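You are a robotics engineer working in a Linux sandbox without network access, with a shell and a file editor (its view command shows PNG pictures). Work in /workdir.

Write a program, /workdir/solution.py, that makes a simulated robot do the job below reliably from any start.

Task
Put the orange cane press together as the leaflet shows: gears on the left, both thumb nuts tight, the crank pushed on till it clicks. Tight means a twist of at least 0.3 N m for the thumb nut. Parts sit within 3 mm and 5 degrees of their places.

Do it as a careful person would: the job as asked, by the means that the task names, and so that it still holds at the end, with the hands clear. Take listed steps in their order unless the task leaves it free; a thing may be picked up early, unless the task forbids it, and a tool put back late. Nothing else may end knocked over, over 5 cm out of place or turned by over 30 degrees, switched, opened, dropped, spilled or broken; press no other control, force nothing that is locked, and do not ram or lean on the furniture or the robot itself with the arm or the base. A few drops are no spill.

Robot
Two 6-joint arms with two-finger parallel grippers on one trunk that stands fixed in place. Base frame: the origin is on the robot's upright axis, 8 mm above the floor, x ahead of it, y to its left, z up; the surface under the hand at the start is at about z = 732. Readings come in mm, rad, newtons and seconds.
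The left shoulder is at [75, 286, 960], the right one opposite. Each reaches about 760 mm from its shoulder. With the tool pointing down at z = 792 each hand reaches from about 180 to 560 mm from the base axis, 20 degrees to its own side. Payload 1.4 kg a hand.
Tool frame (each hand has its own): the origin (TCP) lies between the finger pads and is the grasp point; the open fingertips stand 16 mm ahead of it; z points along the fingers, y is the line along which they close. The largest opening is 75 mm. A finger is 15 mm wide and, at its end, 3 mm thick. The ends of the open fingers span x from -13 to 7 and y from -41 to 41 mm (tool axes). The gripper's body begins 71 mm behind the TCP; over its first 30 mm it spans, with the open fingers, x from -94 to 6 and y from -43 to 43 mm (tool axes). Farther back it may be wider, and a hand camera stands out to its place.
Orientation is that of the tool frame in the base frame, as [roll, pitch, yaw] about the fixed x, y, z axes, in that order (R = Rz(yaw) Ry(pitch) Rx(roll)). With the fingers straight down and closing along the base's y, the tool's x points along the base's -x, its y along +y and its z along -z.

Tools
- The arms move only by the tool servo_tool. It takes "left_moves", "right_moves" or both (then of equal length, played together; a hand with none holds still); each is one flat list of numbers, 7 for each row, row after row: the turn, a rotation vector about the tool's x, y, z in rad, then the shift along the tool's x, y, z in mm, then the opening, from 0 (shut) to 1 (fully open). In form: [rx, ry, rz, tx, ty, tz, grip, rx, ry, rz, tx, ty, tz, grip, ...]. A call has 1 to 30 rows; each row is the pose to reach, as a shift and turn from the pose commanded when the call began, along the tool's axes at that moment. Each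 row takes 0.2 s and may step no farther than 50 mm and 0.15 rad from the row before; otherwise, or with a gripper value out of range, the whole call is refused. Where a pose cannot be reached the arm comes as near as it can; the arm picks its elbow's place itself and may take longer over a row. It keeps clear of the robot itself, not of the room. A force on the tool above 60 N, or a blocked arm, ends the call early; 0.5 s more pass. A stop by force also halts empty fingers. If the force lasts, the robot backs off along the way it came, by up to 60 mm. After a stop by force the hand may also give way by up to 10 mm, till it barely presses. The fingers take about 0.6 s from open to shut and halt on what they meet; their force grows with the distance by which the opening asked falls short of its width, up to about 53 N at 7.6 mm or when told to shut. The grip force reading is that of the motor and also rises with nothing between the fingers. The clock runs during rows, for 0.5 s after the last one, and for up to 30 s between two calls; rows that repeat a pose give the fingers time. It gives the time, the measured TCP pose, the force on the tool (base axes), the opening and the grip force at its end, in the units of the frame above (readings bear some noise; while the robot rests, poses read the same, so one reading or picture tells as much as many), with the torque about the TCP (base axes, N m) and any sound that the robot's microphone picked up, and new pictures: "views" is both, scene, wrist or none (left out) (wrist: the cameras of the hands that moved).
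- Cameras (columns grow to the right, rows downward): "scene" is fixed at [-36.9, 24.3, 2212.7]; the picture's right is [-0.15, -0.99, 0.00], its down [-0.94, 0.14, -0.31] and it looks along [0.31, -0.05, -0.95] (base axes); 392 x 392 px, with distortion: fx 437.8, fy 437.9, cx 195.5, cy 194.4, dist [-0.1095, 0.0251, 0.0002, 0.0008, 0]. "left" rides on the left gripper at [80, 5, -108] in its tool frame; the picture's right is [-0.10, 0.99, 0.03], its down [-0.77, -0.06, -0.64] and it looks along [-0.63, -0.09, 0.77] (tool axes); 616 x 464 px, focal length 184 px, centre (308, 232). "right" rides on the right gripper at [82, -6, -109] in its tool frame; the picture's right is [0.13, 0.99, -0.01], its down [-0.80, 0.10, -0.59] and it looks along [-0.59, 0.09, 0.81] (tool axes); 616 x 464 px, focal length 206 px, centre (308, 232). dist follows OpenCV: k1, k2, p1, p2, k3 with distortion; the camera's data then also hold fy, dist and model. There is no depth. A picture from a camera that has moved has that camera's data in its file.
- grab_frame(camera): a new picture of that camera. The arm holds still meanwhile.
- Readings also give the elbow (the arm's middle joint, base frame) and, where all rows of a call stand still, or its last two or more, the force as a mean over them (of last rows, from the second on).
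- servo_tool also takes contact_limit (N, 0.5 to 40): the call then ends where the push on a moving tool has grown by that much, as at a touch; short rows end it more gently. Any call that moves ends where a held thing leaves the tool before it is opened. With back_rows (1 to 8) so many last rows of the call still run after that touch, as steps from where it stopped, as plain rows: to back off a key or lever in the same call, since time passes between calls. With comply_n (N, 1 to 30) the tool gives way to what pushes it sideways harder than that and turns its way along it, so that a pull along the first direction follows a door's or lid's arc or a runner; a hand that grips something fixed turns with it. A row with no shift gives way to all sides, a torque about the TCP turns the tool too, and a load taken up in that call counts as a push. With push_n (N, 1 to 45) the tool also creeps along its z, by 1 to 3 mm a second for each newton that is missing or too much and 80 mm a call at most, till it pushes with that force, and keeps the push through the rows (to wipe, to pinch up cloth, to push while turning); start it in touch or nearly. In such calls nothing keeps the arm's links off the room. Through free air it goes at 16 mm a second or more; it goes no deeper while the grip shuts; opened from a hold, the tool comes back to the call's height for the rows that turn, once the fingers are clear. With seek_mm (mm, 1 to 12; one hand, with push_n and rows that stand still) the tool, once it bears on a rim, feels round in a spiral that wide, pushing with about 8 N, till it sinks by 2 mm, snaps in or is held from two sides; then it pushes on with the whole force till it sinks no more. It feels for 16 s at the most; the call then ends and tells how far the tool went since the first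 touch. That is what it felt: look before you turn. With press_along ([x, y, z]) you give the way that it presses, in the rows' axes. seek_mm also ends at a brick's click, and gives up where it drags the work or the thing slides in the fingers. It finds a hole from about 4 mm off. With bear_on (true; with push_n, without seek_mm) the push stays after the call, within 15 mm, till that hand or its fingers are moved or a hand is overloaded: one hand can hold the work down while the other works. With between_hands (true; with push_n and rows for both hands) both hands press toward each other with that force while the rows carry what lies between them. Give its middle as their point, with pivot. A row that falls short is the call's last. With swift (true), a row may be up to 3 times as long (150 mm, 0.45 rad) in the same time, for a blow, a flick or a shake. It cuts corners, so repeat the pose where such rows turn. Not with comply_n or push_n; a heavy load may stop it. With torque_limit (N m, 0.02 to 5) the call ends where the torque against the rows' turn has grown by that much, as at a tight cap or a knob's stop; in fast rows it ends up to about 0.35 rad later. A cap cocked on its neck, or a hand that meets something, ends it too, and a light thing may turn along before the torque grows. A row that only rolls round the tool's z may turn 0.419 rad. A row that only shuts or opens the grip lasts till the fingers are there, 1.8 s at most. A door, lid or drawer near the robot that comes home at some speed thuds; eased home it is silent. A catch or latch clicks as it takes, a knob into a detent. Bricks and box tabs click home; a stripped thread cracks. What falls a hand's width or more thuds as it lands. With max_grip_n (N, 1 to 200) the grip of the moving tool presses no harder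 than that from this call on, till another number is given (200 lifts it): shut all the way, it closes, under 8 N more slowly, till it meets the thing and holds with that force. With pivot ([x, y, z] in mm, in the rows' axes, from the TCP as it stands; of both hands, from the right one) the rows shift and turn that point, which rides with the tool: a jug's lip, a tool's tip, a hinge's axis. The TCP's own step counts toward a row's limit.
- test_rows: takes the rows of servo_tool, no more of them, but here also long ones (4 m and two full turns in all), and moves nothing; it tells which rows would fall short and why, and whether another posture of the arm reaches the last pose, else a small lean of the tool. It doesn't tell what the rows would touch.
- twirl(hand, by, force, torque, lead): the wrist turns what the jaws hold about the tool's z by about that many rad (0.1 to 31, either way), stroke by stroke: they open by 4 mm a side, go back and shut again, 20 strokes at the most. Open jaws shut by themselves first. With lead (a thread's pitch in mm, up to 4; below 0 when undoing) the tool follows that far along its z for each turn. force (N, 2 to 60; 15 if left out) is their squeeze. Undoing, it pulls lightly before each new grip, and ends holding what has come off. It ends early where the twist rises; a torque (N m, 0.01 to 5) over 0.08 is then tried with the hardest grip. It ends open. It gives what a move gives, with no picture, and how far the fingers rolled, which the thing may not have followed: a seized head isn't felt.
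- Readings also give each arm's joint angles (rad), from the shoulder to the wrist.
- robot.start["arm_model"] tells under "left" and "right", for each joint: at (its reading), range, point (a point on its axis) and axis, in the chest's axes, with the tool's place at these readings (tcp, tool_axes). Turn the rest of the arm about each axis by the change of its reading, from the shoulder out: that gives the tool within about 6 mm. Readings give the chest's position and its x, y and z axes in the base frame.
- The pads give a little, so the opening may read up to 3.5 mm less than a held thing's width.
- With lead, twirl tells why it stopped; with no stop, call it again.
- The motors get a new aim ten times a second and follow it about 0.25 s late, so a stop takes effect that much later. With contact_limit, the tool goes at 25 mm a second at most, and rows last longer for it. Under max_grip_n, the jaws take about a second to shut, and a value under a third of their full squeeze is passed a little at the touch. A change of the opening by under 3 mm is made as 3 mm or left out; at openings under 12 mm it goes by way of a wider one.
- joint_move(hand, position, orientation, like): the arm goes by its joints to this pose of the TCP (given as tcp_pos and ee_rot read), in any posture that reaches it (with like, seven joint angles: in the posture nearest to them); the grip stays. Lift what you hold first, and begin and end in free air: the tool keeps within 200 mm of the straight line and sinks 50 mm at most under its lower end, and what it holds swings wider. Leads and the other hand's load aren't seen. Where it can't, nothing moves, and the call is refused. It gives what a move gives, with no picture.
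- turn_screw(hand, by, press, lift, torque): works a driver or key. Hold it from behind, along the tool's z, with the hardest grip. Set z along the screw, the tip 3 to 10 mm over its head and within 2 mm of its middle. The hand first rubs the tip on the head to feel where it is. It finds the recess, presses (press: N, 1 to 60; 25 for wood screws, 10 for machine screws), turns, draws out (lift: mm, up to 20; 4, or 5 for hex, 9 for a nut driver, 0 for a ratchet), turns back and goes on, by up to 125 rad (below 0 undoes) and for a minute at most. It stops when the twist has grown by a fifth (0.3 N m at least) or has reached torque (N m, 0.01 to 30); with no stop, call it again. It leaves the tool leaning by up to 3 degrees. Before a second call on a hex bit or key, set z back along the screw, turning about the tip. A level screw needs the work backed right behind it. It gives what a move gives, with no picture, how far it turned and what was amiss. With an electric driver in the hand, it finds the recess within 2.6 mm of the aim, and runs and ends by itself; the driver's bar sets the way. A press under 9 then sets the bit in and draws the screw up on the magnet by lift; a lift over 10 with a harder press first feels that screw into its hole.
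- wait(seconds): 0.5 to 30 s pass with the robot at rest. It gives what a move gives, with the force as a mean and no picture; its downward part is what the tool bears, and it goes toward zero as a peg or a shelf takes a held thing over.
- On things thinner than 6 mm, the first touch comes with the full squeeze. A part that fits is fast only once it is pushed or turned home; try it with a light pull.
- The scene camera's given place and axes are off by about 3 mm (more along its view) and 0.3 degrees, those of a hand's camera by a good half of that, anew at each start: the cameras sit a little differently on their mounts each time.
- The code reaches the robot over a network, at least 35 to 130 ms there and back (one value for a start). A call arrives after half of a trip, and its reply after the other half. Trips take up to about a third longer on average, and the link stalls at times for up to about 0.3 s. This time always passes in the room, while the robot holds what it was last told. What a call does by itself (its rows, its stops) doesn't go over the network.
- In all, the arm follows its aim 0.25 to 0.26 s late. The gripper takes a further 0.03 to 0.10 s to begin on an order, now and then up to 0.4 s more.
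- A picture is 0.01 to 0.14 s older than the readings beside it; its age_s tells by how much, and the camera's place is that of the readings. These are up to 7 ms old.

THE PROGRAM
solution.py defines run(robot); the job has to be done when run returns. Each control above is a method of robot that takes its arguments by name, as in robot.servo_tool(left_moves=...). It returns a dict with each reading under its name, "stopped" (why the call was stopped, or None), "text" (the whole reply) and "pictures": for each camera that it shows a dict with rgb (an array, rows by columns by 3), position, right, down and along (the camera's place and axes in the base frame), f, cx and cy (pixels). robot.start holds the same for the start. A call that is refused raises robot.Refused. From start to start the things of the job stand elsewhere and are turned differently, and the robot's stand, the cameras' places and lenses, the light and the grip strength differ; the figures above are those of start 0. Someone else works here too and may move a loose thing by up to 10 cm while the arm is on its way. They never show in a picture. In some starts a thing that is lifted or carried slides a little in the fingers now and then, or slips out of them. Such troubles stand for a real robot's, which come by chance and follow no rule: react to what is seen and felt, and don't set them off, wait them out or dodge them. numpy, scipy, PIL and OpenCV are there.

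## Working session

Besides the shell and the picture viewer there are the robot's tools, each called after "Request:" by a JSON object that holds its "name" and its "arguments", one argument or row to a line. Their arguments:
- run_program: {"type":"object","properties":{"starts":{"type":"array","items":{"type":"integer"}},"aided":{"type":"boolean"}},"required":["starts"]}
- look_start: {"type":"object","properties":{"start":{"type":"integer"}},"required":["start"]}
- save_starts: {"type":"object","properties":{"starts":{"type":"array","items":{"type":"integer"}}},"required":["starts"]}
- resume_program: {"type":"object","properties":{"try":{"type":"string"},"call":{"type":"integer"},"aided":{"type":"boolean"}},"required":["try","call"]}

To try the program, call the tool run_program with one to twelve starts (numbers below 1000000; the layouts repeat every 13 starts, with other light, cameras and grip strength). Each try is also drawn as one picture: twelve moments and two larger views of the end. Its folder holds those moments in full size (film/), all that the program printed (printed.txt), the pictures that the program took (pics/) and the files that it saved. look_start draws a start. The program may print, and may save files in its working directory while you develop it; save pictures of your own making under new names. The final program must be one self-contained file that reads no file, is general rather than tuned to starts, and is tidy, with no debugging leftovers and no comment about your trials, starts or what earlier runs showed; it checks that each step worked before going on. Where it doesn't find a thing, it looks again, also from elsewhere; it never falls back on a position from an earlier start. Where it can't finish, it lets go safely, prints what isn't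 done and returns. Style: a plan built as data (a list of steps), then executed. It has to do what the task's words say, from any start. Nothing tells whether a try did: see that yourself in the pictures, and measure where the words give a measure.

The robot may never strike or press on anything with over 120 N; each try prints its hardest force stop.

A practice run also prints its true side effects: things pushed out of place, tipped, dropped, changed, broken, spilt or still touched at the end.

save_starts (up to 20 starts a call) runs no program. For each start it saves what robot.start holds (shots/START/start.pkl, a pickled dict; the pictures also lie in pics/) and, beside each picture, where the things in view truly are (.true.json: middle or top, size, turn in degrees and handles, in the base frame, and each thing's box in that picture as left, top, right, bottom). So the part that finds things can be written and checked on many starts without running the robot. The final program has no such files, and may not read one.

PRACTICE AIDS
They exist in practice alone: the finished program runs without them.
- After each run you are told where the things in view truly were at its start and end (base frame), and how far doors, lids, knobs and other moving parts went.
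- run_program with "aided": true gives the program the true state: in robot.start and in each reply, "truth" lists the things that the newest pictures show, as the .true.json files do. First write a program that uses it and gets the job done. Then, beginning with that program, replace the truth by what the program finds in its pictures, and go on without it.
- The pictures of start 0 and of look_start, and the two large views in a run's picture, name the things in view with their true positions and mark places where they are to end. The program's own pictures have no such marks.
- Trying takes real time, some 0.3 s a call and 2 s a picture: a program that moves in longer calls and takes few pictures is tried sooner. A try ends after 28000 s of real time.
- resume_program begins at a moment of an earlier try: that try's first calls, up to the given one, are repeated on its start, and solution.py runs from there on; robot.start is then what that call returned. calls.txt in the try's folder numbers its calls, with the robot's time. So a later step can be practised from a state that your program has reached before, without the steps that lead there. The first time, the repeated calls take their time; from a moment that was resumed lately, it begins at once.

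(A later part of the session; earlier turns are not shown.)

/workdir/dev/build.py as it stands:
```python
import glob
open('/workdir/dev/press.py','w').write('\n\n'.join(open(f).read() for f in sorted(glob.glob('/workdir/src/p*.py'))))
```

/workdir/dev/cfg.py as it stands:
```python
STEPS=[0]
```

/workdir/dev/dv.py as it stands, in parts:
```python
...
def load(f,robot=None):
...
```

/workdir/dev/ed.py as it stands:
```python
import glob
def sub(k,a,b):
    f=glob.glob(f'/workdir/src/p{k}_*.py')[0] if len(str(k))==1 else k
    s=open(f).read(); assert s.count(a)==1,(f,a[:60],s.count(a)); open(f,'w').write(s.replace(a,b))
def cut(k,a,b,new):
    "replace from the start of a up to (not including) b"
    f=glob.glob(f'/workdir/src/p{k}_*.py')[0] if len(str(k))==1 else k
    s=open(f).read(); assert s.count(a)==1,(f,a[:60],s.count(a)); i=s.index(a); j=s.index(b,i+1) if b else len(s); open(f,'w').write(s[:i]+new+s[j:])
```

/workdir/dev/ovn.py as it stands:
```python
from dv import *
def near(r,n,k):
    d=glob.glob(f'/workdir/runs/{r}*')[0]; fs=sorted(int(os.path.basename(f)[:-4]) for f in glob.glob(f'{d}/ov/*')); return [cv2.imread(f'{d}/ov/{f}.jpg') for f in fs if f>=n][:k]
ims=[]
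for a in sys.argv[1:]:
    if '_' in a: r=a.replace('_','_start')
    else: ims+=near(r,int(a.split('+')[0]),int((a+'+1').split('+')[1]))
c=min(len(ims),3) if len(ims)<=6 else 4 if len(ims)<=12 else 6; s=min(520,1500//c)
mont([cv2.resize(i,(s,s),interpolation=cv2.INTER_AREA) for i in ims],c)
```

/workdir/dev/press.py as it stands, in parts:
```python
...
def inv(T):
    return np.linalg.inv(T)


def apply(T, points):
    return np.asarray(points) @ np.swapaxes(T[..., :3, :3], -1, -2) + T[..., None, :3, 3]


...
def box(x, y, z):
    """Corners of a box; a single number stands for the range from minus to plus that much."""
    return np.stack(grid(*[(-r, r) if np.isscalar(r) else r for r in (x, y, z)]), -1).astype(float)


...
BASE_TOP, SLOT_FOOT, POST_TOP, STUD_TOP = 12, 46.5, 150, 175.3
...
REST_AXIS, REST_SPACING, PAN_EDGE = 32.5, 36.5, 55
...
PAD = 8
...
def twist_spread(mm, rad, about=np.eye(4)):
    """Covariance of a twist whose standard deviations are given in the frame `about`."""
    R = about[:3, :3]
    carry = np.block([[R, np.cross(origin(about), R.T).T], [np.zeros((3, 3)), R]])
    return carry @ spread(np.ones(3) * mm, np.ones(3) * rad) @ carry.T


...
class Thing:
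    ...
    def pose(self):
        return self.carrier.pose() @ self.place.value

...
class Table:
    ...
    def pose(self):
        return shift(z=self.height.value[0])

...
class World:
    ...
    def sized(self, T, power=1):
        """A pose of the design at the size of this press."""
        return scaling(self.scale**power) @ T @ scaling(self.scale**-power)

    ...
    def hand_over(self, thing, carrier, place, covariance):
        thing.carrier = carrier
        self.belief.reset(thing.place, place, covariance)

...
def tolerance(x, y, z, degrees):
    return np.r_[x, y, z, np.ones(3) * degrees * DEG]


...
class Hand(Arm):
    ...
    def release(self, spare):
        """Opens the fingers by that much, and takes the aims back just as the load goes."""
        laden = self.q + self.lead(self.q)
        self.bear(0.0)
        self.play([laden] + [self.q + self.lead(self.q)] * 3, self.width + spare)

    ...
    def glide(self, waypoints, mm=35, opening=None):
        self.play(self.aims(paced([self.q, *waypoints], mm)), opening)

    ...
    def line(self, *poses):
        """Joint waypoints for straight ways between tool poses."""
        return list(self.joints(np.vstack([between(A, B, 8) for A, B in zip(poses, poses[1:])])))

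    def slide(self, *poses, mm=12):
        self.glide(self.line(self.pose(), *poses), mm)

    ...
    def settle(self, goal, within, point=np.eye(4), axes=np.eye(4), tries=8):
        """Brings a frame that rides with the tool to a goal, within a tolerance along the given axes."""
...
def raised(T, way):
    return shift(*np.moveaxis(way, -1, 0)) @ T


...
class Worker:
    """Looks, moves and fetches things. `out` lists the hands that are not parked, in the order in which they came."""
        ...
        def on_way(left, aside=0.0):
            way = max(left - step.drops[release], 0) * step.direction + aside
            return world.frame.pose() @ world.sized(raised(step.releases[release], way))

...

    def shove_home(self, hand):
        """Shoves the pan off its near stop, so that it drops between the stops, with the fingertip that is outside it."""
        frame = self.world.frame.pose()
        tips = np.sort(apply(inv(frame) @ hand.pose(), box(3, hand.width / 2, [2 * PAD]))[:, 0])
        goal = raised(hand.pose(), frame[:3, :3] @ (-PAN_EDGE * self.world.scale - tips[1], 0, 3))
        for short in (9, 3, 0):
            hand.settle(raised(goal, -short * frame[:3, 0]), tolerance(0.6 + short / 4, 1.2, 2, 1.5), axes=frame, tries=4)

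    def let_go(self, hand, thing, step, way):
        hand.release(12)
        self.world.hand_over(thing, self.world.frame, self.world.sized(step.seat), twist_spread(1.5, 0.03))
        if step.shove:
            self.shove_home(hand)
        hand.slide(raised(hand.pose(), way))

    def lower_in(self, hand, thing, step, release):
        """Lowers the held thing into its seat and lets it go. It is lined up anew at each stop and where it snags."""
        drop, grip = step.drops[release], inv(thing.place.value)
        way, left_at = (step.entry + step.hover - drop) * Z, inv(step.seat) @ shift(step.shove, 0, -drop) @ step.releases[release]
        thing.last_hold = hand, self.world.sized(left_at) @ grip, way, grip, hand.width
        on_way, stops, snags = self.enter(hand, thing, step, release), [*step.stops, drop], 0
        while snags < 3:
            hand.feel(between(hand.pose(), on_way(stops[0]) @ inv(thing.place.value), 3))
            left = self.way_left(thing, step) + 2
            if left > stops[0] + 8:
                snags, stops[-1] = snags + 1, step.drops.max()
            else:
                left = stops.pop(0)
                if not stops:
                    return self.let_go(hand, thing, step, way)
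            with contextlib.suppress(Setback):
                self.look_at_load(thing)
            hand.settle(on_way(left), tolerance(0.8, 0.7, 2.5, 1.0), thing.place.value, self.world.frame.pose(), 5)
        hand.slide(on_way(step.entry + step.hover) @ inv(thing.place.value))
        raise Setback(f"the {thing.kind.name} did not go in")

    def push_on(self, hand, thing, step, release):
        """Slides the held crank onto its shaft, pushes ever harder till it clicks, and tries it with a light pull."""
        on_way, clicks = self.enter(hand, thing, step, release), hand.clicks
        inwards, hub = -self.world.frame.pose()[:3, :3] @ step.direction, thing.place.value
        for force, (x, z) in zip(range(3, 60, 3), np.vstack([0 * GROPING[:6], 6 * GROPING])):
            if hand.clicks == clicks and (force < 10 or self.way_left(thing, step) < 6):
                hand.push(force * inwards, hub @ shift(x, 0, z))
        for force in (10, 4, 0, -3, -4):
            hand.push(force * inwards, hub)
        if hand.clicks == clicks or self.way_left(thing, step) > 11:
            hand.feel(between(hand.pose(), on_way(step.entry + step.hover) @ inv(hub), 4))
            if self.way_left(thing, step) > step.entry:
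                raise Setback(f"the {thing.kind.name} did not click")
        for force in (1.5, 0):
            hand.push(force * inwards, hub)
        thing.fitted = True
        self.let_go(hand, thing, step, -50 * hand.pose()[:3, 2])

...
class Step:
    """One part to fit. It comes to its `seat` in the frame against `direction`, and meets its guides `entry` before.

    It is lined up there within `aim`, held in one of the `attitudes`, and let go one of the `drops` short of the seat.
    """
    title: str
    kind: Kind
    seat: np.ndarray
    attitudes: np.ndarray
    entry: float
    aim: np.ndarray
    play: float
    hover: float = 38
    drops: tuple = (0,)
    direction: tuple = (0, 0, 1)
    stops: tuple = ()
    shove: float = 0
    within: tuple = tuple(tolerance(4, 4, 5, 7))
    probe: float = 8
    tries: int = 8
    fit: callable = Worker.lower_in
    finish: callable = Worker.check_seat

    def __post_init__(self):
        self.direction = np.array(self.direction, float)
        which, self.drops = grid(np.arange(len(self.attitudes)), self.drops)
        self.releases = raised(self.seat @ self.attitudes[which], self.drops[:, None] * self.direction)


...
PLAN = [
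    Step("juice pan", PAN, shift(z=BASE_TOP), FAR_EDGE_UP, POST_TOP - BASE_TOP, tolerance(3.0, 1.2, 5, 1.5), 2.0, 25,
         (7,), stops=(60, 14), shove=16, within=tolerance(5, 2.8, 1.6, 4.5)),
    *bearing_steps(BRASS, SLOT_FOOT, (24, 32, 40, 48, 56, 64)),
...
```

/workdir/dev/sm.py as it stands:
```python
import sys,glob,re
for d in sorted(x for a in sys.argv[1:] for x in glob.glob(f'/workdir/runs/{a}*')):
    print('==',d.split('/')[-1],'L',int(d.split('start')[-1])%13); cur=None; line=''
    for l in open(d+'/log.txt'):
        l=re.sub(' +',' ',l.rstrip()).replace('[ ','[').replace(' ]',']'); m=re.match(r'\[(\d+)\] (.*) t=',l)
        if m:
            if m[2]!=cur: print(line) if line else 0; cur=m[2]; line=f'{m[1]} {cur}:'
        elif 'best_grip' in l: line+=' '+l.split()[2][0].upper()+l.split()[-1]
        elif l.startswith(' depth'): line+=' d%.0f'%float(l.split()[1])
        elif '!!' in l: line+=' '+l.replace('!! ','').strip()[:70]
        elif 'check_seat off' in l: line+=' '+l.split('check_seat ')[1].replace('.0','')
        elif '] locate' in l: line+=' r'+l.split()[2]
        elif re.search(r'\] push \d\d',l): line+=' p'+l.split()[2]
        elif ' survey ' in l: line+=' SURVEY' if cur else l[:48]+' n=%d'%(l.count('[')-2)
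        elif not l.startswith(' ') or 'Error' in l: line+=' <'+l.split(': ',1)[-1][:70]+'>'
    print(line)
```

```bash
cd /workdir; python3 dev/sm.py 037 | grep -v survey | cut -c1-400; dev/lg 037_start133 | tail -12;  dev/lg 037_start135 | tail -18
```

```text
== 037_start133 L 3
28 juice pan: R0 d6 r0.52 off [-0.4 0.2 0.7 0.8 -0.2 -0.5] truth [467, -94, 760] -89 0 <END 68 145.5 30.596943255000003>
== 037_start134 L 4
27 juice pan: L15 d7 [47] stopped in row 5 (left hand): the force on the tool changed by as [57] stopped in row 6 (left hand): the force on the tool changed by as [67] stopped in row 6 (left hand): the force on the tool changed by as <the juice pan did not go in> d7 r0.77 off [1.8 -0.4 -0.3 0.5 0.2 -0.4] truth [356, 59, 762] 89 0 <END 111 208.8 39.573757769000004>
== 037_start135 L 5
27 juice pan: L15 d12 r0.75 r0.70 off [1.4 -2.6 0.4 -1.2 1.1 -0.8] truth [482, -42, 769] 91 0 <END 80 171.0 34.32686279>
== 037_start137 L 7
29 juice pan: L20 d7 r0.66 off [0. -0.6 -0.1 0.1 0.9 -1.5] truth [403, -168, 757] -96 0 <END 68 145.7 30.68596675>
== 037_start138 L 8
27 juice pan: L0 d9 [66] heard: thud r0.73 off [-0. -1.2 1.1 -1.9 1.7 -1.3] truth [421, -12, 757] 89 0 <END 67 143.2 29.668316419>
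== 037_start139 L 9
29 juice pan: L15 d3 d11 r0.67 off [1. -2.2 -0.4 0.3 0.8 0.8] truth [517, -75, 754] -85 0 <END 73 159.5 32.384949902>
 [53] track 48 74 47 61 fr 61 67 moved [-0.5 -0.5 0.6 -0.2 0 -0.2] true [466.6 -94.5 737.1] tilt 29.6/30
 [53-58] settle 0.6 [-0.5 -0.3 -0.5 0.3 0.5 0.6] F[0 1 -2]
 [58-59] feel True off [2.3 1.3 2.3 0.2 -0.3 0.4] F[0 -2 0]
 left 9.3
 [60-61] settle 0.8 [0.1 -1 -0.4 -0.1 -0.4 -0.2] F[0 -1 -1]
 [61-62] settle 0.4 [0.3 -0.4 0.3 0.2 -0.5 0.6] F[1 0 0]
 [62-64] settle 0.5 [-0.1 0.2 0.9 0.8 -0.8 0.6] F[0 -1 0]
[65] juice pan t=137 cpu=29
 [68] tried 0.52 frame 0.70 moved [-0.4 0.2 0.7 0.8 -0.2 -0.5] true [467.4 -94 735.9]
 [68-68] locate 0.52
 [65-68] check_seat off [-0.4 0.2 0.7 0.8 -0.2 -0.5] truth [467.0, -94.0, 760.0] -89.0 0
END 68 145.5 30.596943255000003
 [54-57] settle 0.9 [-0.2 0.7 -0.1 0.1 0.5 0] F[0 0 0]
 [57-58] feel True off [-4.1 1.4 -6.7 0.5 0.6 -0.3] F[0 0 0]
 left 7.1
 [60] track 59 57 65 58 fr 71 63 moved [1 -0.1 -0.8 -0.9 -0.9 -0.2] true [480.2 -39.3 743.7] tilt 24.8/25
 [60-65] settle 1.3 [-0.3 0.9 -0.5 -1 -0.7 -0.6] F[1 -2 -1]
 [65-66] feel True off [-1.1 0 -1.4 0.3 0.3 0] F[-2 3 0]
 left 5.4
 [67-68] settle 0.6 [0.2 0.7 -0.1 0 -0.7 -0.4] F[1 0 -1]
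 [68-71] settle 0.7 [-0.1 -0.9 0.4 -0.5 -0.9 0] F[0 0 0]
 [71-72] settle 1.0 [0.3 -0.9 0.3 -0.5 -1.5 -0.4] F[0 0 0]
[73] juice pan t=146 cpu=29
 [76] tried 0.75 frame 0.67 moved [1.4 -2.1 1.8 -1.4 1.3 -0.8] true [480.3 -40.3 742.3]
 [76-76] locate 0.75
 [80] tried 0.75 frame 0.67 moved [1.4 -2.1 1.8 -1.4 1.3 -0.8] true [480.3 -40.3 742.4]
 [80] tried 0.65 frame 0.70 moved [0 -0.6 -1.4 0.2 -0.1 0.1] true [480.3 -39.7 743.8]
 [80-80] locate 0.70
 [73-80] check_seat off [1.4 -2.6 0.4 -1.2 1.1 -0.8] truth [482.0, -42.0, 769.0] 91.0 0
END 80 171.0 34.32686279
```

```bash
cd /workdir; dev/lg 037_start138 | tail -14 | cut -c1-130;  dev/lg 037_start134 | sed -n '10,34p' | cut -c1-130; cd dev; cat > t9.py <<'E'
from dv import *
for r in sys.argv[1:]:
  L,A=pickle.load(open(glob.glob(f'/workdir/runs/{r}*')[0]+'/L.pkl','rb')); T={}
  for l in L:
    for k in ('plate','brass','black','nut'):
      m=[x['centre'] for x in l[3].get('truth') or () if k in x['name']]
      if len(m)==1+(k!='plate'): T[k]=np.mean(m,0)[:2]
  print(r,T)
E
python3 t9.py 036_start133 036_start135; python3 ovn.py 037_134 50+2
```

```text
 left 11.1
 [52] track 63 54 65 61 fr 69 64 moved [0.4 2.4 -0.8 0.4 -0.6 0.8] true [420 -10.5 733.7] tilt 30.2/30
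 [52-55] settle 0.5 [0 -0.3 -1.1 0 -0.3 0.2] F[1 -1 0]
 [55-56] feel True off [-0.5 2.8 -1.5 0.1 -0.2 0.4] F[0 0 0]
 left 5.5
 [57-58] settle 0.7 [0.5 -0.2 -1.5 -0.4 -0.5 -0.4] F[0 -2 -1]
 [58-59] settle 0.7 [-1 -0.1 0.1 -0.8 -0.3 -0.2] F[2 -1 -1]
 [59-63] settle 2.9 [-1.8 -0.8 -0.5 -0.9 -0.7 -0.6] F[1 0 -1]
[64] juice pan t=135 cpu=28
 [66] !! heard: thud
 [67] tried 0.73 frame 0.66 moved [0 -1.2 1.1 -1.9 1.7 -1.3] true [420.6 -11.2 732.5]
 [67-67] locate 0.73
 [64-67] check_seat off [0 -1.2 1.1 -1.9 1.7 -1.3] truth [421.0, -12.0, 757.0] 89.0 0
END 67 143.2 29.668316419
 [39-39] weigh 2.27 +-0.67 F[-1 2 -1]
 [42] track 42 55 51 44 52 49 fr 66 67 moved [-1.1 0.8 1.8 -0.1 0 0.1] true [353.4 57.9 739.8] tilt 25.2/25
 [45] track 51 52 54 50 55 49 fr 67 66 moved [-0.2 0.2 0.4 0 0 0] true [353.7 58.9 739.8] tilt 25.9/26
 [45-45] settle 0.9 [2.6 -1 4.4 -0.4 -0.9 0] F[-1 0 0]
 depth 6.9 [-1 1 -1.5]
 [47] !! stopped in row 5 (left hand): the force on the tool changed by as much as was asked; the commanded pose now lies on the r
 [46-49] feel False off [3.4 -3.9 66.1 0.9 -0.2 0] F[-1 2 3]
 left 130.2
 [51] track 54 55 55 56 54 49 fr 66 64 moved [0 0.3 0.3 -0.2 -0.2 0.1] true [353.8 58.2 739.8] tilt 25.4/25
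 [51-56] settle 2.1 [0.5 -1.5 1.9 0 -0.1 0.2] F[0 -1 -1]
 [57] !! stopped in row 6 (left hand): the force on the tool changed by as much as was asked; the commanded pose now lies on the r
 [56-59] feel False off [2.2 -4.3 63.2 -1 -0.8 0.2] F[-3 2 3]
 left 127.3
 [61] track 52 54 52 53 52 48 fr 66 66 moved [-0.1 0.1 0.4 -0.3 -0.1 -0.2] true [353.7 58.3 739.6] tilt 26.0/26
 [61-66] settle 0.8 [-0.5 -0.6 -0.8 -0.4 -0.3 -0.2] F[0 0 -1]
 [67] !! stopped in row 6 (left hand): the force on the tool changed by as much as was asked; the commanded pose now lies on the r
 [66-69] feel False off [5.6 -11.7 63.4 -3.6 -2.2 -0.4] F[-2 1 3]
 left 126.2
 [71] track 52 55 52 51 51 50 fr 68 64 moved [-0.1 -0.2 0.2 -0.3 -0.1 -0.3] true [353.7 58.3 740.1] tilt 27.7/28
 [71-76] settle 1.3 [0.1 0.9 -1.5 -0.6 -1 -0.4] F[-2 1 -2]
juice pan: the juice pan did not go in
[77] juice pan t=141 cpu=29
 [79] track 43 58 50 49 50 49 fr 66 67 moved [-0.3 0.5 0 0.4 0.2 0.1] true [353.7 58.4 740] tilt 24.8/25
 [81-81] weigh 1.96 +-0.38 F[2 -2 -1]
 [85] track 53 55 52 55 54 54 fr 68 66 moved [-0.3 0.4 0.2 0.1 0 0] true [354.1 58.2 739.5] tilt 25.8/26
036_start133 {'plate': array([466., -94.]), 'brass': array([467. , -93.5]), 'black': array([466.5, -94. ]), 'nut': array([466.5, -93.5])}
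036_start135 {'plate': array([480., -39.]), 'brass': array([480. , -38.5]), 'black': array([480.5, -39.5]), 'nut': array([480.5, -39. ])}
```

View /workdir/pics/m.png

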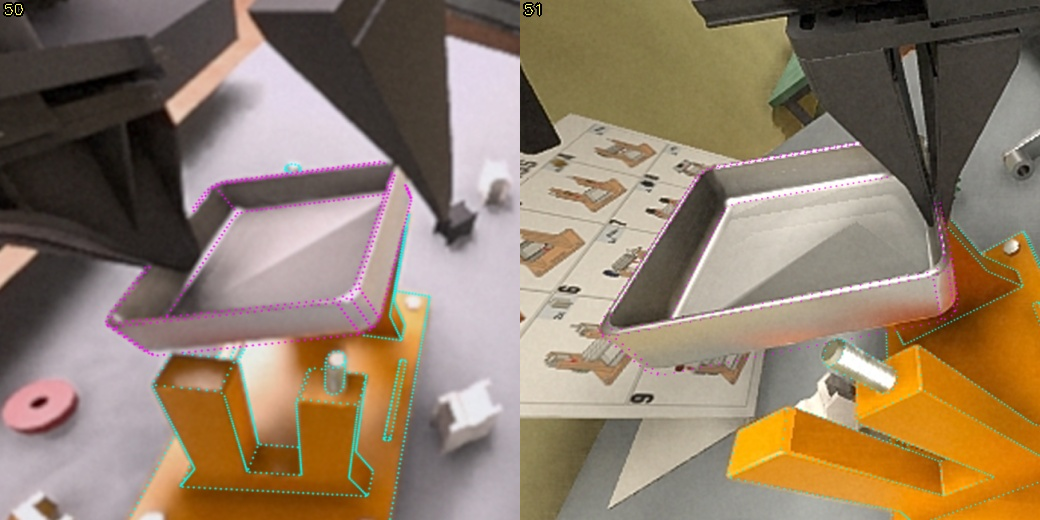

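```bash
cd /workdir/dev; cat > e1.py <<'E'
from ed import *
cut(9,'    def shove_home(self','    def lower_in(self','''    def let_go(self, hand, thing, pose):
        hand.release(12)

    def shove_home(self, hand, thing, pose):
        """Lets the pan go on its near stop; the fingertip outside it shoves it off, so that it drops between the stops."""
        frame = self.world.frame.pose()
        hand.settle(pose, tolerance(1.2, 0.5, 1.2, (0.6, 2, 0.5)), thing.place.value, frame)
        start = hand.pose()
        hand.release(12)
        tips = np.sort(apply(inv(frame) @ start, box(3, hand.width / 2, [2 * PAD]))[:, 0])
        goal = raised(start, frame[:3, :3] @ (-0.5 - PAN_EDGE * self.world.scale - tips[1], 0, 3))
        for short in (9, 3, 0):
            hand.settle(raised(goal, -short * frame[:3, 0]), tolerance(0.6 + short / 4, 0.8, 2, 1.5), axes=frame, tries=4)
        hand.glide(hand.line(goal, raised(goal, 3 * Z - 6 * frame[:3, 0])), 12, hand.width + 12)

    def leave(self, hand, thing, step, way):
        self.world.hand_over(thing, self.world.frame, self.world.sized(step.seat), twist_spread(1.5, 0.03))
        hand.slide(raised(hand.pose(), way))

''')
sub(9,'''                    return self.let_go(hand, thing, step, way)
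''','''                    step.let_go(self, hand, thing, on_way(drop))
                    return self.leave(hand, thing, step, way)
''')
sub(9,'        self.let_go(hand, thing, step, -50','        hand.release(12)\n        self.leave(hand, thing, step, -50')
sub(9,'    finish: callable','    let_go: callable = Worker.let_go\n    finish: callable')
sub(9,'FAR_EDGE_UP, POST_TOP - BASE_TOP,','FAR_EDGE_UP, POST_TOP - BASE_TOP - 9,')
sub(9,'(7,), stops=(60, 14), shove=16, within=tolerance(5, 2.8, 1.6, 4.5)),','(7,), stops=(60, 16), shove=16, within=tolerance(3.5, 2.0, 1.6, 4), probe=14, let_go=Worker.shove_home),')
E
python3 e1.py; python3 build.py; echo "STEPS=[0,1,2]" > cfg.py
```

```text
(no output)
```

```bash
cd /workdir/dev; grep -n "def let_go\|def shove_home\|def leave\|let_go=" press.py; : > cfg.py; N=2 python3 pl.py 0 4; df -h /workdir | tail -1; du -sh ../runs; free -g | head -2
```

```text
1936:    def let_go(self, hand, thing, pose):
1939:    def shove_home(self, hand, thing, pose):
1951:    def leave(self, hand, thing, step, way):
2181:         (7,), stops=(60, 16), shove=16, within=tolerance(3.5, 2.0, 1.6, 4), probe=14, let_go=Worker.shove_home),
0 juice p: r[1.1]0>30d7 | L brass: r[2.3]25>25d64 4
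4 juice p: l[1.1]5>30d7 | L brass: l[2.2]0>0d32 5
/dev/vda        252G  5.1G   77G   7% /
3.3G	../runs
               total        used        free      shared  buff/cache   available
Mem:               3           0           3           0           0           3
```

Request:
{"name": "run_program", "arguments": {
  "starts": [144,145,147,149,150,151,152,153],
  "aided": true
}}

```text
start 144: the program ran to its end; ended at 1496 s after 758 calls; force stops 0; side effects: none; picture: runs/038_start144/film.png
truly, at the start (base frame, mm): juice pan middle [687.0, -39.0, 761.0], turned 59.0 degrees; brass bearing middle [438.0, -263.0, 760.0], turned 131.0 degrees; brass bearing middle [354.0, -107.0, 760.0], turned 117.0 degrees; white bearing middle [315.0, -192.0, 772.0], turned -103.0 degrees; white bearing middle [444.0, 3.0, 772.0], turned 156.0 degrees; black bearing middle [418.0, 110.0, 766.0], turned 58.0 degrees; black bearing middle [520.0, 134.0, 766.0], turned 23.0 degrees; green gear roller middle [510.0, -335.0, 783.0], turned -98.0 degrees; blue gear roller middle [585.0, -341.0, 783.0], turned -116.0 degrees; top plate middle [377.0, -363.0, 764.0], turned -143.0 degrees; thumb nut middle [426.0, 183.0, 758.0], turned 3.0 degrees; thumb nut middle [585.0, 121.0, 758.0], turned 59.0 degrees; press crank middle [326.0, 65.0, 761.0], turned 160.0 degrees; roller rest middle [547.0, -338.0, 759.0], turned -84.0 degrees; press leaflet middle [838.0, -381.0, 882.0], turned -70.0 degrees
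truly, at the end (base frame, mm): juice pan middle [476.0, -138.0, 772.0], turned 93.0 degrees; brass bearing middle [478.0, -192.0, 804.0], turned 93.0 degrees; white bearing middle [478.0, -192.0, 837.0], turned -86.0 degrees; green gear roller middle [474.0, -129.0, 814.0], turned -176.0 degrees; blue gear roller middle [475.0, -145.0, 859.0], turned 4.0 degrees; top plate middle [474.0, -137.0, 907.0], turned 94.0 degrees; thumb nut middle [506.0, -190.0, 908.0], turned 96.0 degrees; thumb nut middle [443.0, -83.0, 908.0], turned -166.0 degrees; press crank middle [482.0, -259.0, 822.0], turned 5.0 degrees

start 145: the program ran to its end; ended at 2235 s after 1392 calls; force stops 0; side effects: none; picture: runs/038_start145/film.png
truly, at the start (base frame, mm): juice pan middle [382.0, -407.0, 744.0], turned -108.0 degrees; brass bearing middle [415.0, -296.0, 743.0], turned 163.0 degrees; brass bearing middle [495.0, 137.0, 743.0], turned 4.0 degrees; white bearing middle [374.0, 272.0, 756.0], turned -101.0 degrees; white bearing middle [528.0, 73.0, 756.0], turned -174.0 degrees; black bearing middle [348.0, -71.0, 749.0], turned -141.0 degrees; black bearing middle [564.0, 244.0, 749.0], turned 117.0 degrees; green gear roller middle [534.0, -355.0, 765.0], turned -161.0 degrees; blue gear roller middle [605.0, -374.0, 765.0], turned -160.0 degrees; top plate middle [672.0, -69.0, 747.0], turned 17.0 degrees; thumb nut middle [403.0, -140.0, 741.0], turned 49.0 degrees; thumb nut middle [392.0, 197.0, 741.0], turned -55.0 degrees; press crank middle [383.0, 66.0, 744.0], turned 33.0 degrees
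truly, at the end (base frame, mm): juice pan middle [498.0, -151.0, 757.0], turned -95.0 degrees; brass bearing middle [503.0, -91.0, 791.0], turned 84.0 degrees; brass bearing middle [490.0, -210.0, 791.0], turned -96.0 degrees; white bearing middle [489.0, -211.0, 826.0], turned -96.0 degrees; white bearing middle [502.0, -91.0, 826.0], turned -96.0 degrees; black bearing middle [502.0, -91.0, 867.0], turned 84.0 degrees; black bearing middle [489.0, -211.0, 867.0], turned 84.0 degrees; green gear roller middle [497.0, -143.0, 802.0], turned 174.0 degrees; blue gear roller middle [495.0, -160.0, 850.0], turned -6.0 degrees; top plate middle [496.0, -150.0, 901.0], turned 84.0 degrees; thumb nut middle [472.0, -88.0, 903.0], turned -22.0 degrees; thumb nut middle [519.0, -214.0, 903.0], turned 156.0 degrees; press crank middle [482.0, -282.0, 810.0], turned 162.0 degrees

start 147: the program ran to its end; ended at 905 s after 399 calls; force stops 0; side effects: none; picture: runs/038_start147/film.png
truly, at the start (base frame, mm): juice pan middle [250.0, 247.0, 751.0], turned -103.0 degrees; brass bearing middle [562.0, 362.0, 750.0], turned -164.0 degrees; brass bearing middle [245.0, -30.0, 750.0], turned 150.0 degrees; white bearing middle [459.0, 44.0, 762.0], turned -64.0 degrees; white bearing middle [475.0, 311.0, 762.0], turned 11.0 degrees; black bearing middle [370.0, 389.0, 756.0], turned -112.0 degrees; black bearing middle [437.0, 242.0, 756.0], turned -43.0 degrees; green gear roller middle [361.0, -184.0, 771.0], turned -90.0 degrees; blue gear roller middle [432.0, -172.0, 771.0], turned -104.0 degrees; top plate middle [588.0, 159.0, 754.0], turned -86.0 degrees; thumb nut middle [233.0, 161.0, 748.0], turned -133.0 degrees; thumb nut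 middle [215.0, 37.0, 748.0], turned -88.0 degrees; press crank middle [226.0, -142.0, 751.0], turned -178.0 degrees; roller rest middle [396.0, -178.0, 749.0], turned -70.0 degrees; press leaflet middle [684.0, -200.0, 873.0], turned -85.0 degrees
truly, at the end (base frame, mm): juice pan middle [353.0, 57.0, 762.0], turned 87.0 degrees; white bearing middle [355.0, 114.0, 826.0], turned -91.0 degrees; white bearing middle [353.0, 4.0, 826.0], turned 88.0 degrees; black bearing middle [355.0, 114.0, 863.0], turned -91.0 degrees; green gear roller middle [354.0, 65.0, 804.0], turned -1.0 degrees; blue gear roller middle [354.0, 55.0, 847.0], turned -1.0 degrees; top plate middle [354.0, 59.0, 894.0], turned -91.0 degrees; thumb nut middle [233.0, 161.0, 748.0], turned -133.0 degrees; thumb nut middle [215.0, 37.0, 748.0], turned -88.0 degrees; press crank middle [226.0, -142.0, 751.0], turned -178.0 degrees; roller rest middle [395.0, -178.0, 749.0], turned -70.0 degrees; press leaflet middle [684.0, -200.0, 873.0], turned -85.0 degrees

start 149: the program ran to its end; ended at 1925 s after 1030 calls; force stops 0; side effects: none; picture: runs/038_start149/film.png
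truly, at the start (base frame, mm): juice pan middle [328.0, -7.0, 761.0], turned 1.0 degrees; brass bearing middle [438.0, -123.0, 760.0], turned 162.0 degrees; brass bearing middle [215.0, 49.0, 760.0], turned 63.0 degrees; white bearing middle [459.0, 190.0, 773.0], turned -150.0 degrees; white bearing middle [535.0, 99.0, 773.0], turned -27.0 degrees; black bearing middle [483.0, -219.0, 766.0], turned 139.0 degrees; black bearing middle [386.0, 227.0, 766.0], turned -26.0 degrees; green gear roller middle [672.0, -203.0, 784.0], turned -48.0 degrees; blue gear roller middle [733.0, -167.0, 784.0], turned -50.0 degrees; top plate middle [607.0, 241.0, 764.0], turned 101.0 degrees; thumb nut middle [237.0, 156.0, 758.0], turned -132.0 degrees; thumb nut middle [345.0, 326.0, 758.0], turned 88.0 degrees; press crank middle [579.0, -331.0, 761.0], turned -119.0 degrees; roller rest middle [702.0, -185.0, 758.0], turned -49.0 degrees
truly, at the end (base frame, mm): juice pan middle [514.0, -36.0, 774.0], turned 133.0 degrees; brass bearing middle [472.0, 7.0, 807.0], turned 132.0 degrees; brass bearing middle [552.0, -81.0, 807.0], turned -48.0 degrees; white bearing middle [552.0, -81.0, 843.0], turned 132.0 degrees; white bearing middle [472.0, 7.0, 843.0], turned -48.0 degrees; black bearing middle [472.0, 7.0, 884.0], turned 132.0 degrees; green gear roller middle [507.0, -31.0, 818.0], turned 42.0 degrees; blue gear roller middle [518.0, -44.0, 866.0], turned 42.0 degrees; top plate middle [512.0, -38.0, 918.0], turned 132.0 degrees; thumb nut middle [450.0, -13.0, 919.0], turned 24.0 degrees; thumb nut middle [574.0, -61.0, 919.0], turned 123.0 degrees; press crank middle [601.0, -134.0, 827.0], turned 42.0 degrees

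start 150: the program ran to its end; ended at 1516 s after 799 calls; force stops 0; side effects: none; picture: runs/038_start150/film.png
truly, at the start (base frame, mm): juice pan middle [386.0, 97.0, 745.0], turned -14.0 degrees; brass bearing middle [310.0, -176.0, 745.0], turned 24.0 degrees; brass bearing middle [455.0, 50.0, 745.0], turned 164.0 degrees; white bearing middle [281.0, 274.0, 756.0], turned -137.0 degrees; white bearing middle [309.0, -282.0, 756.0], turned 104.0 degrees; black bearing middle [521.0, 228.0, 750.0], turned 9.0 degrees; black bearing middle [375.0, 289.0, 750.0], turned -45.0 degrees; green gear roller middle [457.0, -378.0, 768.0], turned 23.0 degrees; blue gear roller middle [523.0, -362.0, 768.0], turned 24.0 degrees; top plate middle [558.0, -79.0, 748.0], turned -85.0 degrees; thumb nut middle [358.0, -18.0, 742.0], turned 153.0 degrees; thumb nut middle [272.0, -123.0, 742.0], turned -135.0 degrees; press crank middle [320.0, -399.0, 745.0], turned 171.0 degrees
truly, at the end (base frame, mm): juice pan middle [401.0, -165.0, 757.0], turned -93.0 degrees; brass bearing middle [406.0, -113.0, 787.0], turned 86.0 degrees; brass bearing middle [399.0, -221.0, 787.0], turned 86.0 degrees; white bearing middle [399.0, -222.0, 819.0], turned -94.0 degrees; white bearing middle [406.0, -113.0, 819.0], turned -94.0 degrees; black bearing middle [406.0, -114.0, 857.0], turned 86.0 degrees; black bearing middle [398.0, -222.0, 857.0], turned -94.0 degrees; green gear roller middle [404.0, -160.0, 797.0], turned 176.0 degrees; blue gear roller middle [402.0, -176.0, 841.0], turned -4.0 degrees; top plate middle [403.0, -166.0, 887.0], turned 86.0 degrees; thumb nut middle [425.0, -223.0, 889.0], turned 18.0 degrees; thumb nut middle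 [379.0, -111.0, 889.0], turned 134.0 degrees; press crank middle [394.0, -287.0, 805.0], turned -1.0 degrees

start 151: the program ran to its end; ended at 1487 s after 747 calls; force stops 0; side effects: none; picture: runs/038_start151/film.png
truly, at the start (base frame, mm): juice pan middle [278.0, 196.0, 745.0], turned -96.0 degrees; brass bearing middle [316.0, 488.0, 744.0], turned -47.0 degrees; brass bearing middle [462.0, 275.0, 744.0], turned -85.0 degrees; white bearing middle [387.0, 391.0, 756.0], turned -156.0 degrees; white bearing middle [427.0, 116.0, 756.0], turned -81.0 degrees; black bearing middle [315.0, 40.0, 750.0], turned 46.0 degrees; black bearing middle [481.0, 147.0, 750.0], turned -150.0 degrees; green gear roller middle [474.0, -254.0, 766.0], turned -71.0 degrees; blue gear roller middle [546.0, -240.0, 766.0], turned -68.0 degrees; top plate middle [647.0, 164.0, 748.0], turned -32.0 degrees; thumb nut middle [245.0, 92.0, 742.0], turned -104.0 degrees; thumb nut middle [302.0, -65.0, 742.0], turned -159.0 degrees; press crank middle [281.0, -199.0, 745.0], turned 175.0 degrees; roller rest middle [510.0, -247.0, 742.0], turned -68.0 degrees; press leaflet middle [749.0, -223.0, 866.0], turned -98.0 degrees
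truly, at the end (base frame, mm): juice pan middle [420.0, -12.0, 757.0], turned 90.0 degrees; brass bearing middle [419.0, -67.0, 789.0], turned -91.0 degrees; brass bearing middle [421.0, 47.0, 789.0], turned -90.0 degrees; white bearing middle [420.0, -67.0, 822.0], turned -90.0 degrees; white bearing middle [421.0, 47.0, 822.0], turned -90.0 degrees; black bearing middle [420.0, 46.0, 861.0], turned 90.0 degrees; black bearing middle [420.0, -67.0, 861.0], turned -90.0 degrees; green gear roller middle [420.0, -2.0, 799.0], turned 180.0 degrees; blue gear roller middle [420.0, -19.0, 845.0], turned 0.0 degrees; top plate middle [421.0, -9.0, 894.0], turned -91.0 degrees; thumb nut middle [448.0, -67.0, 895.0], turned 169.0 degrees; thumb nut middle [392.0, 47.0, 895.0], turned -47.0 degrees; press crank middle [419.0, -135.0, 807.0], turned 179.0 degrees

start 152: the program ran to its end; ended at 2713 s after 1658 calls; force stops 0; side effects: none; picture: runs/038_start152/film.png
truly, at the start (base frame, mm): juice pan middle [426.0, 135.0, 742.0], turned -93.0 degrees; brass bearing middle [416.0, -86.0, 741.0], turned 40.0 degrees; brass bearing middle [420.0, -186.0, 741.0], turned 77.0 degrees; white bearing middle [347.0, 337.0, 753.0], turned -119.0 degrees; white bearing middle [565.0, 142.0, 753.0], turned -179.0 degrees; black bearing middle [405.0, 265.0, 747.0], turned -167.0 degrees; black bearing middle [346.0, 240.0, 747.0], turned 87.0 degrees; green gear roller middle [524.0, -278.0, 763.0], turned -87.0 degrees; blue gear roller middle [599.0, -283.0, 763.0], turned -84.0 degrees; top plate middle [676.0, 46.0, 745.0], turned 104.0 degrees; thumb nut middle [385.0, -12.0, 739.0], turned 175.0 degrees; thumb nut middle [437.0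, 410.0, 739.0], turned -91.0 degrees; press crank middle [392.0, -310.0, 742.0], turned 172.0 degrees; roller rest middle [562.0, -280.0, 739.0], turned -84.0 degrees; press leaflet middle [779.0, -452.0, 863.0], turned -90.0 degrees
truly, at the end (base frame, mm): juice pan middle [517.0, -73.0, 754.0], turned -87.0 degrees; brass bearing middle [512.0, -16.0, 786.0], turned 94.0 degrees; brass bearing middle [519.0, -130.0, 786.0], turned 94.0 degrees; white bearing middle [519.0, -131.0, 820.0], turned 94.0 degrees; white bearing middle [511.0, -16.0, 820.0], turned -86.0 degrees; black bearing middle [512.0, -16.0, 859.0], turned -86.0 degrees; green gear roller middle [515.0, -66.0, 797.0], turned -176.0 degrees; blue gear roller middle [516.0, -82.0, 842.0], turned 4.0 degrees; top plate middle [514.0, -74.0, 891.0], turned 94.0 degrees; thumb nut middle [483.0, -18.0, 893.0], turned -65.0 degrees; thumb nut middle [548.0, -128.0, 893.0], turned -42.0 degrees; press crank middle [523.0, -199.0, 805.0], turned -177.0 degrees

start 153: the program ran to its end; ended at 1662 s after 869 calls; force stops 0; side effects: none; picture: runs/038_start153/film.png
truly, at the start (base frame, mm): juice pan middle [362.0, 50.0, 760.0], turned -130.0 degrees; brass bearing middle [346.0, -97.0, 759.0], turned -71.0 degrees; brass bearing middle [450.0, -324.0, 759.0], turned -16.0 degrees; white bearing middle [479.0, 38.0, 771.0], turned -81.0 degrees; white bearing middle [529.0, 335.0, 771.0], turned 131.0 degrees; black bearing middle [331.0, 247.0, 765.0], turned 82.0 degrees; black bearing middle [428.0, 323.0, 765.0], turned 17.0 degrees; green gear roller middle [561.0, -361.0, 783.0], turned -111.0 degrees; blue gear roller middle [627.0, -389.0,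 783.0], turned -102.0 degrees; top plate middle [421.0, -423.0, 763.0], turned 15.0 degrees; thumb nut middle [571.0, 39.0, 757.0], turned -25.0 degrees; thumb nut middle [381.0, 170.0, 757.0], turned -74.0 degrees; press crank middle [651.0, 202.0, 760.0], turned 1.0 degrees; roller rest middle [594.0, -375.0, 759.0], turned -101.0 degrees; press leaflet middle [789.0, -262.0, 882.0], turned -85.0 degrees
truly, at the end (base frame, mm): juice pan middle [502.0, -140.0, 772.0], turned -82.0 degrees; brass bearing middle [495.0, -85.0, 803.0], turned -83.0 degrees; brass bearing middle [507.0, -195.0, 803.0], turned -83.0 degrees; white bearing middle [495.0, -86.0, 835.0], turned -83.0 degrees; white bearing middle [507.0, -195.0, 835.0], turned 97.0 degrees; black bearing middle [494.0, -86.0, 874.0], turned 97.0 degrees; black bearing middle [507.0, -195.0, 874.0], turned -84.0 degrees; green gear roller middle [501.0, -134.0, 813.0], turned -174.0 degrees; blue gear roller middle [502.0, -149.0, 857.0], turned 7.0 degrees; top plate middle [501.0, -141.0, 905.0], turned 97.0 degrees; thumb nut middle [467.0, -89.0, 906.0], turned 56.0 degrees; thumb nut middle [534.0, -192.0, 906.0], turned -85.0 degrees; press crank middle [515.0, -261.0, 821.0], turned -174.0 degrees
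```

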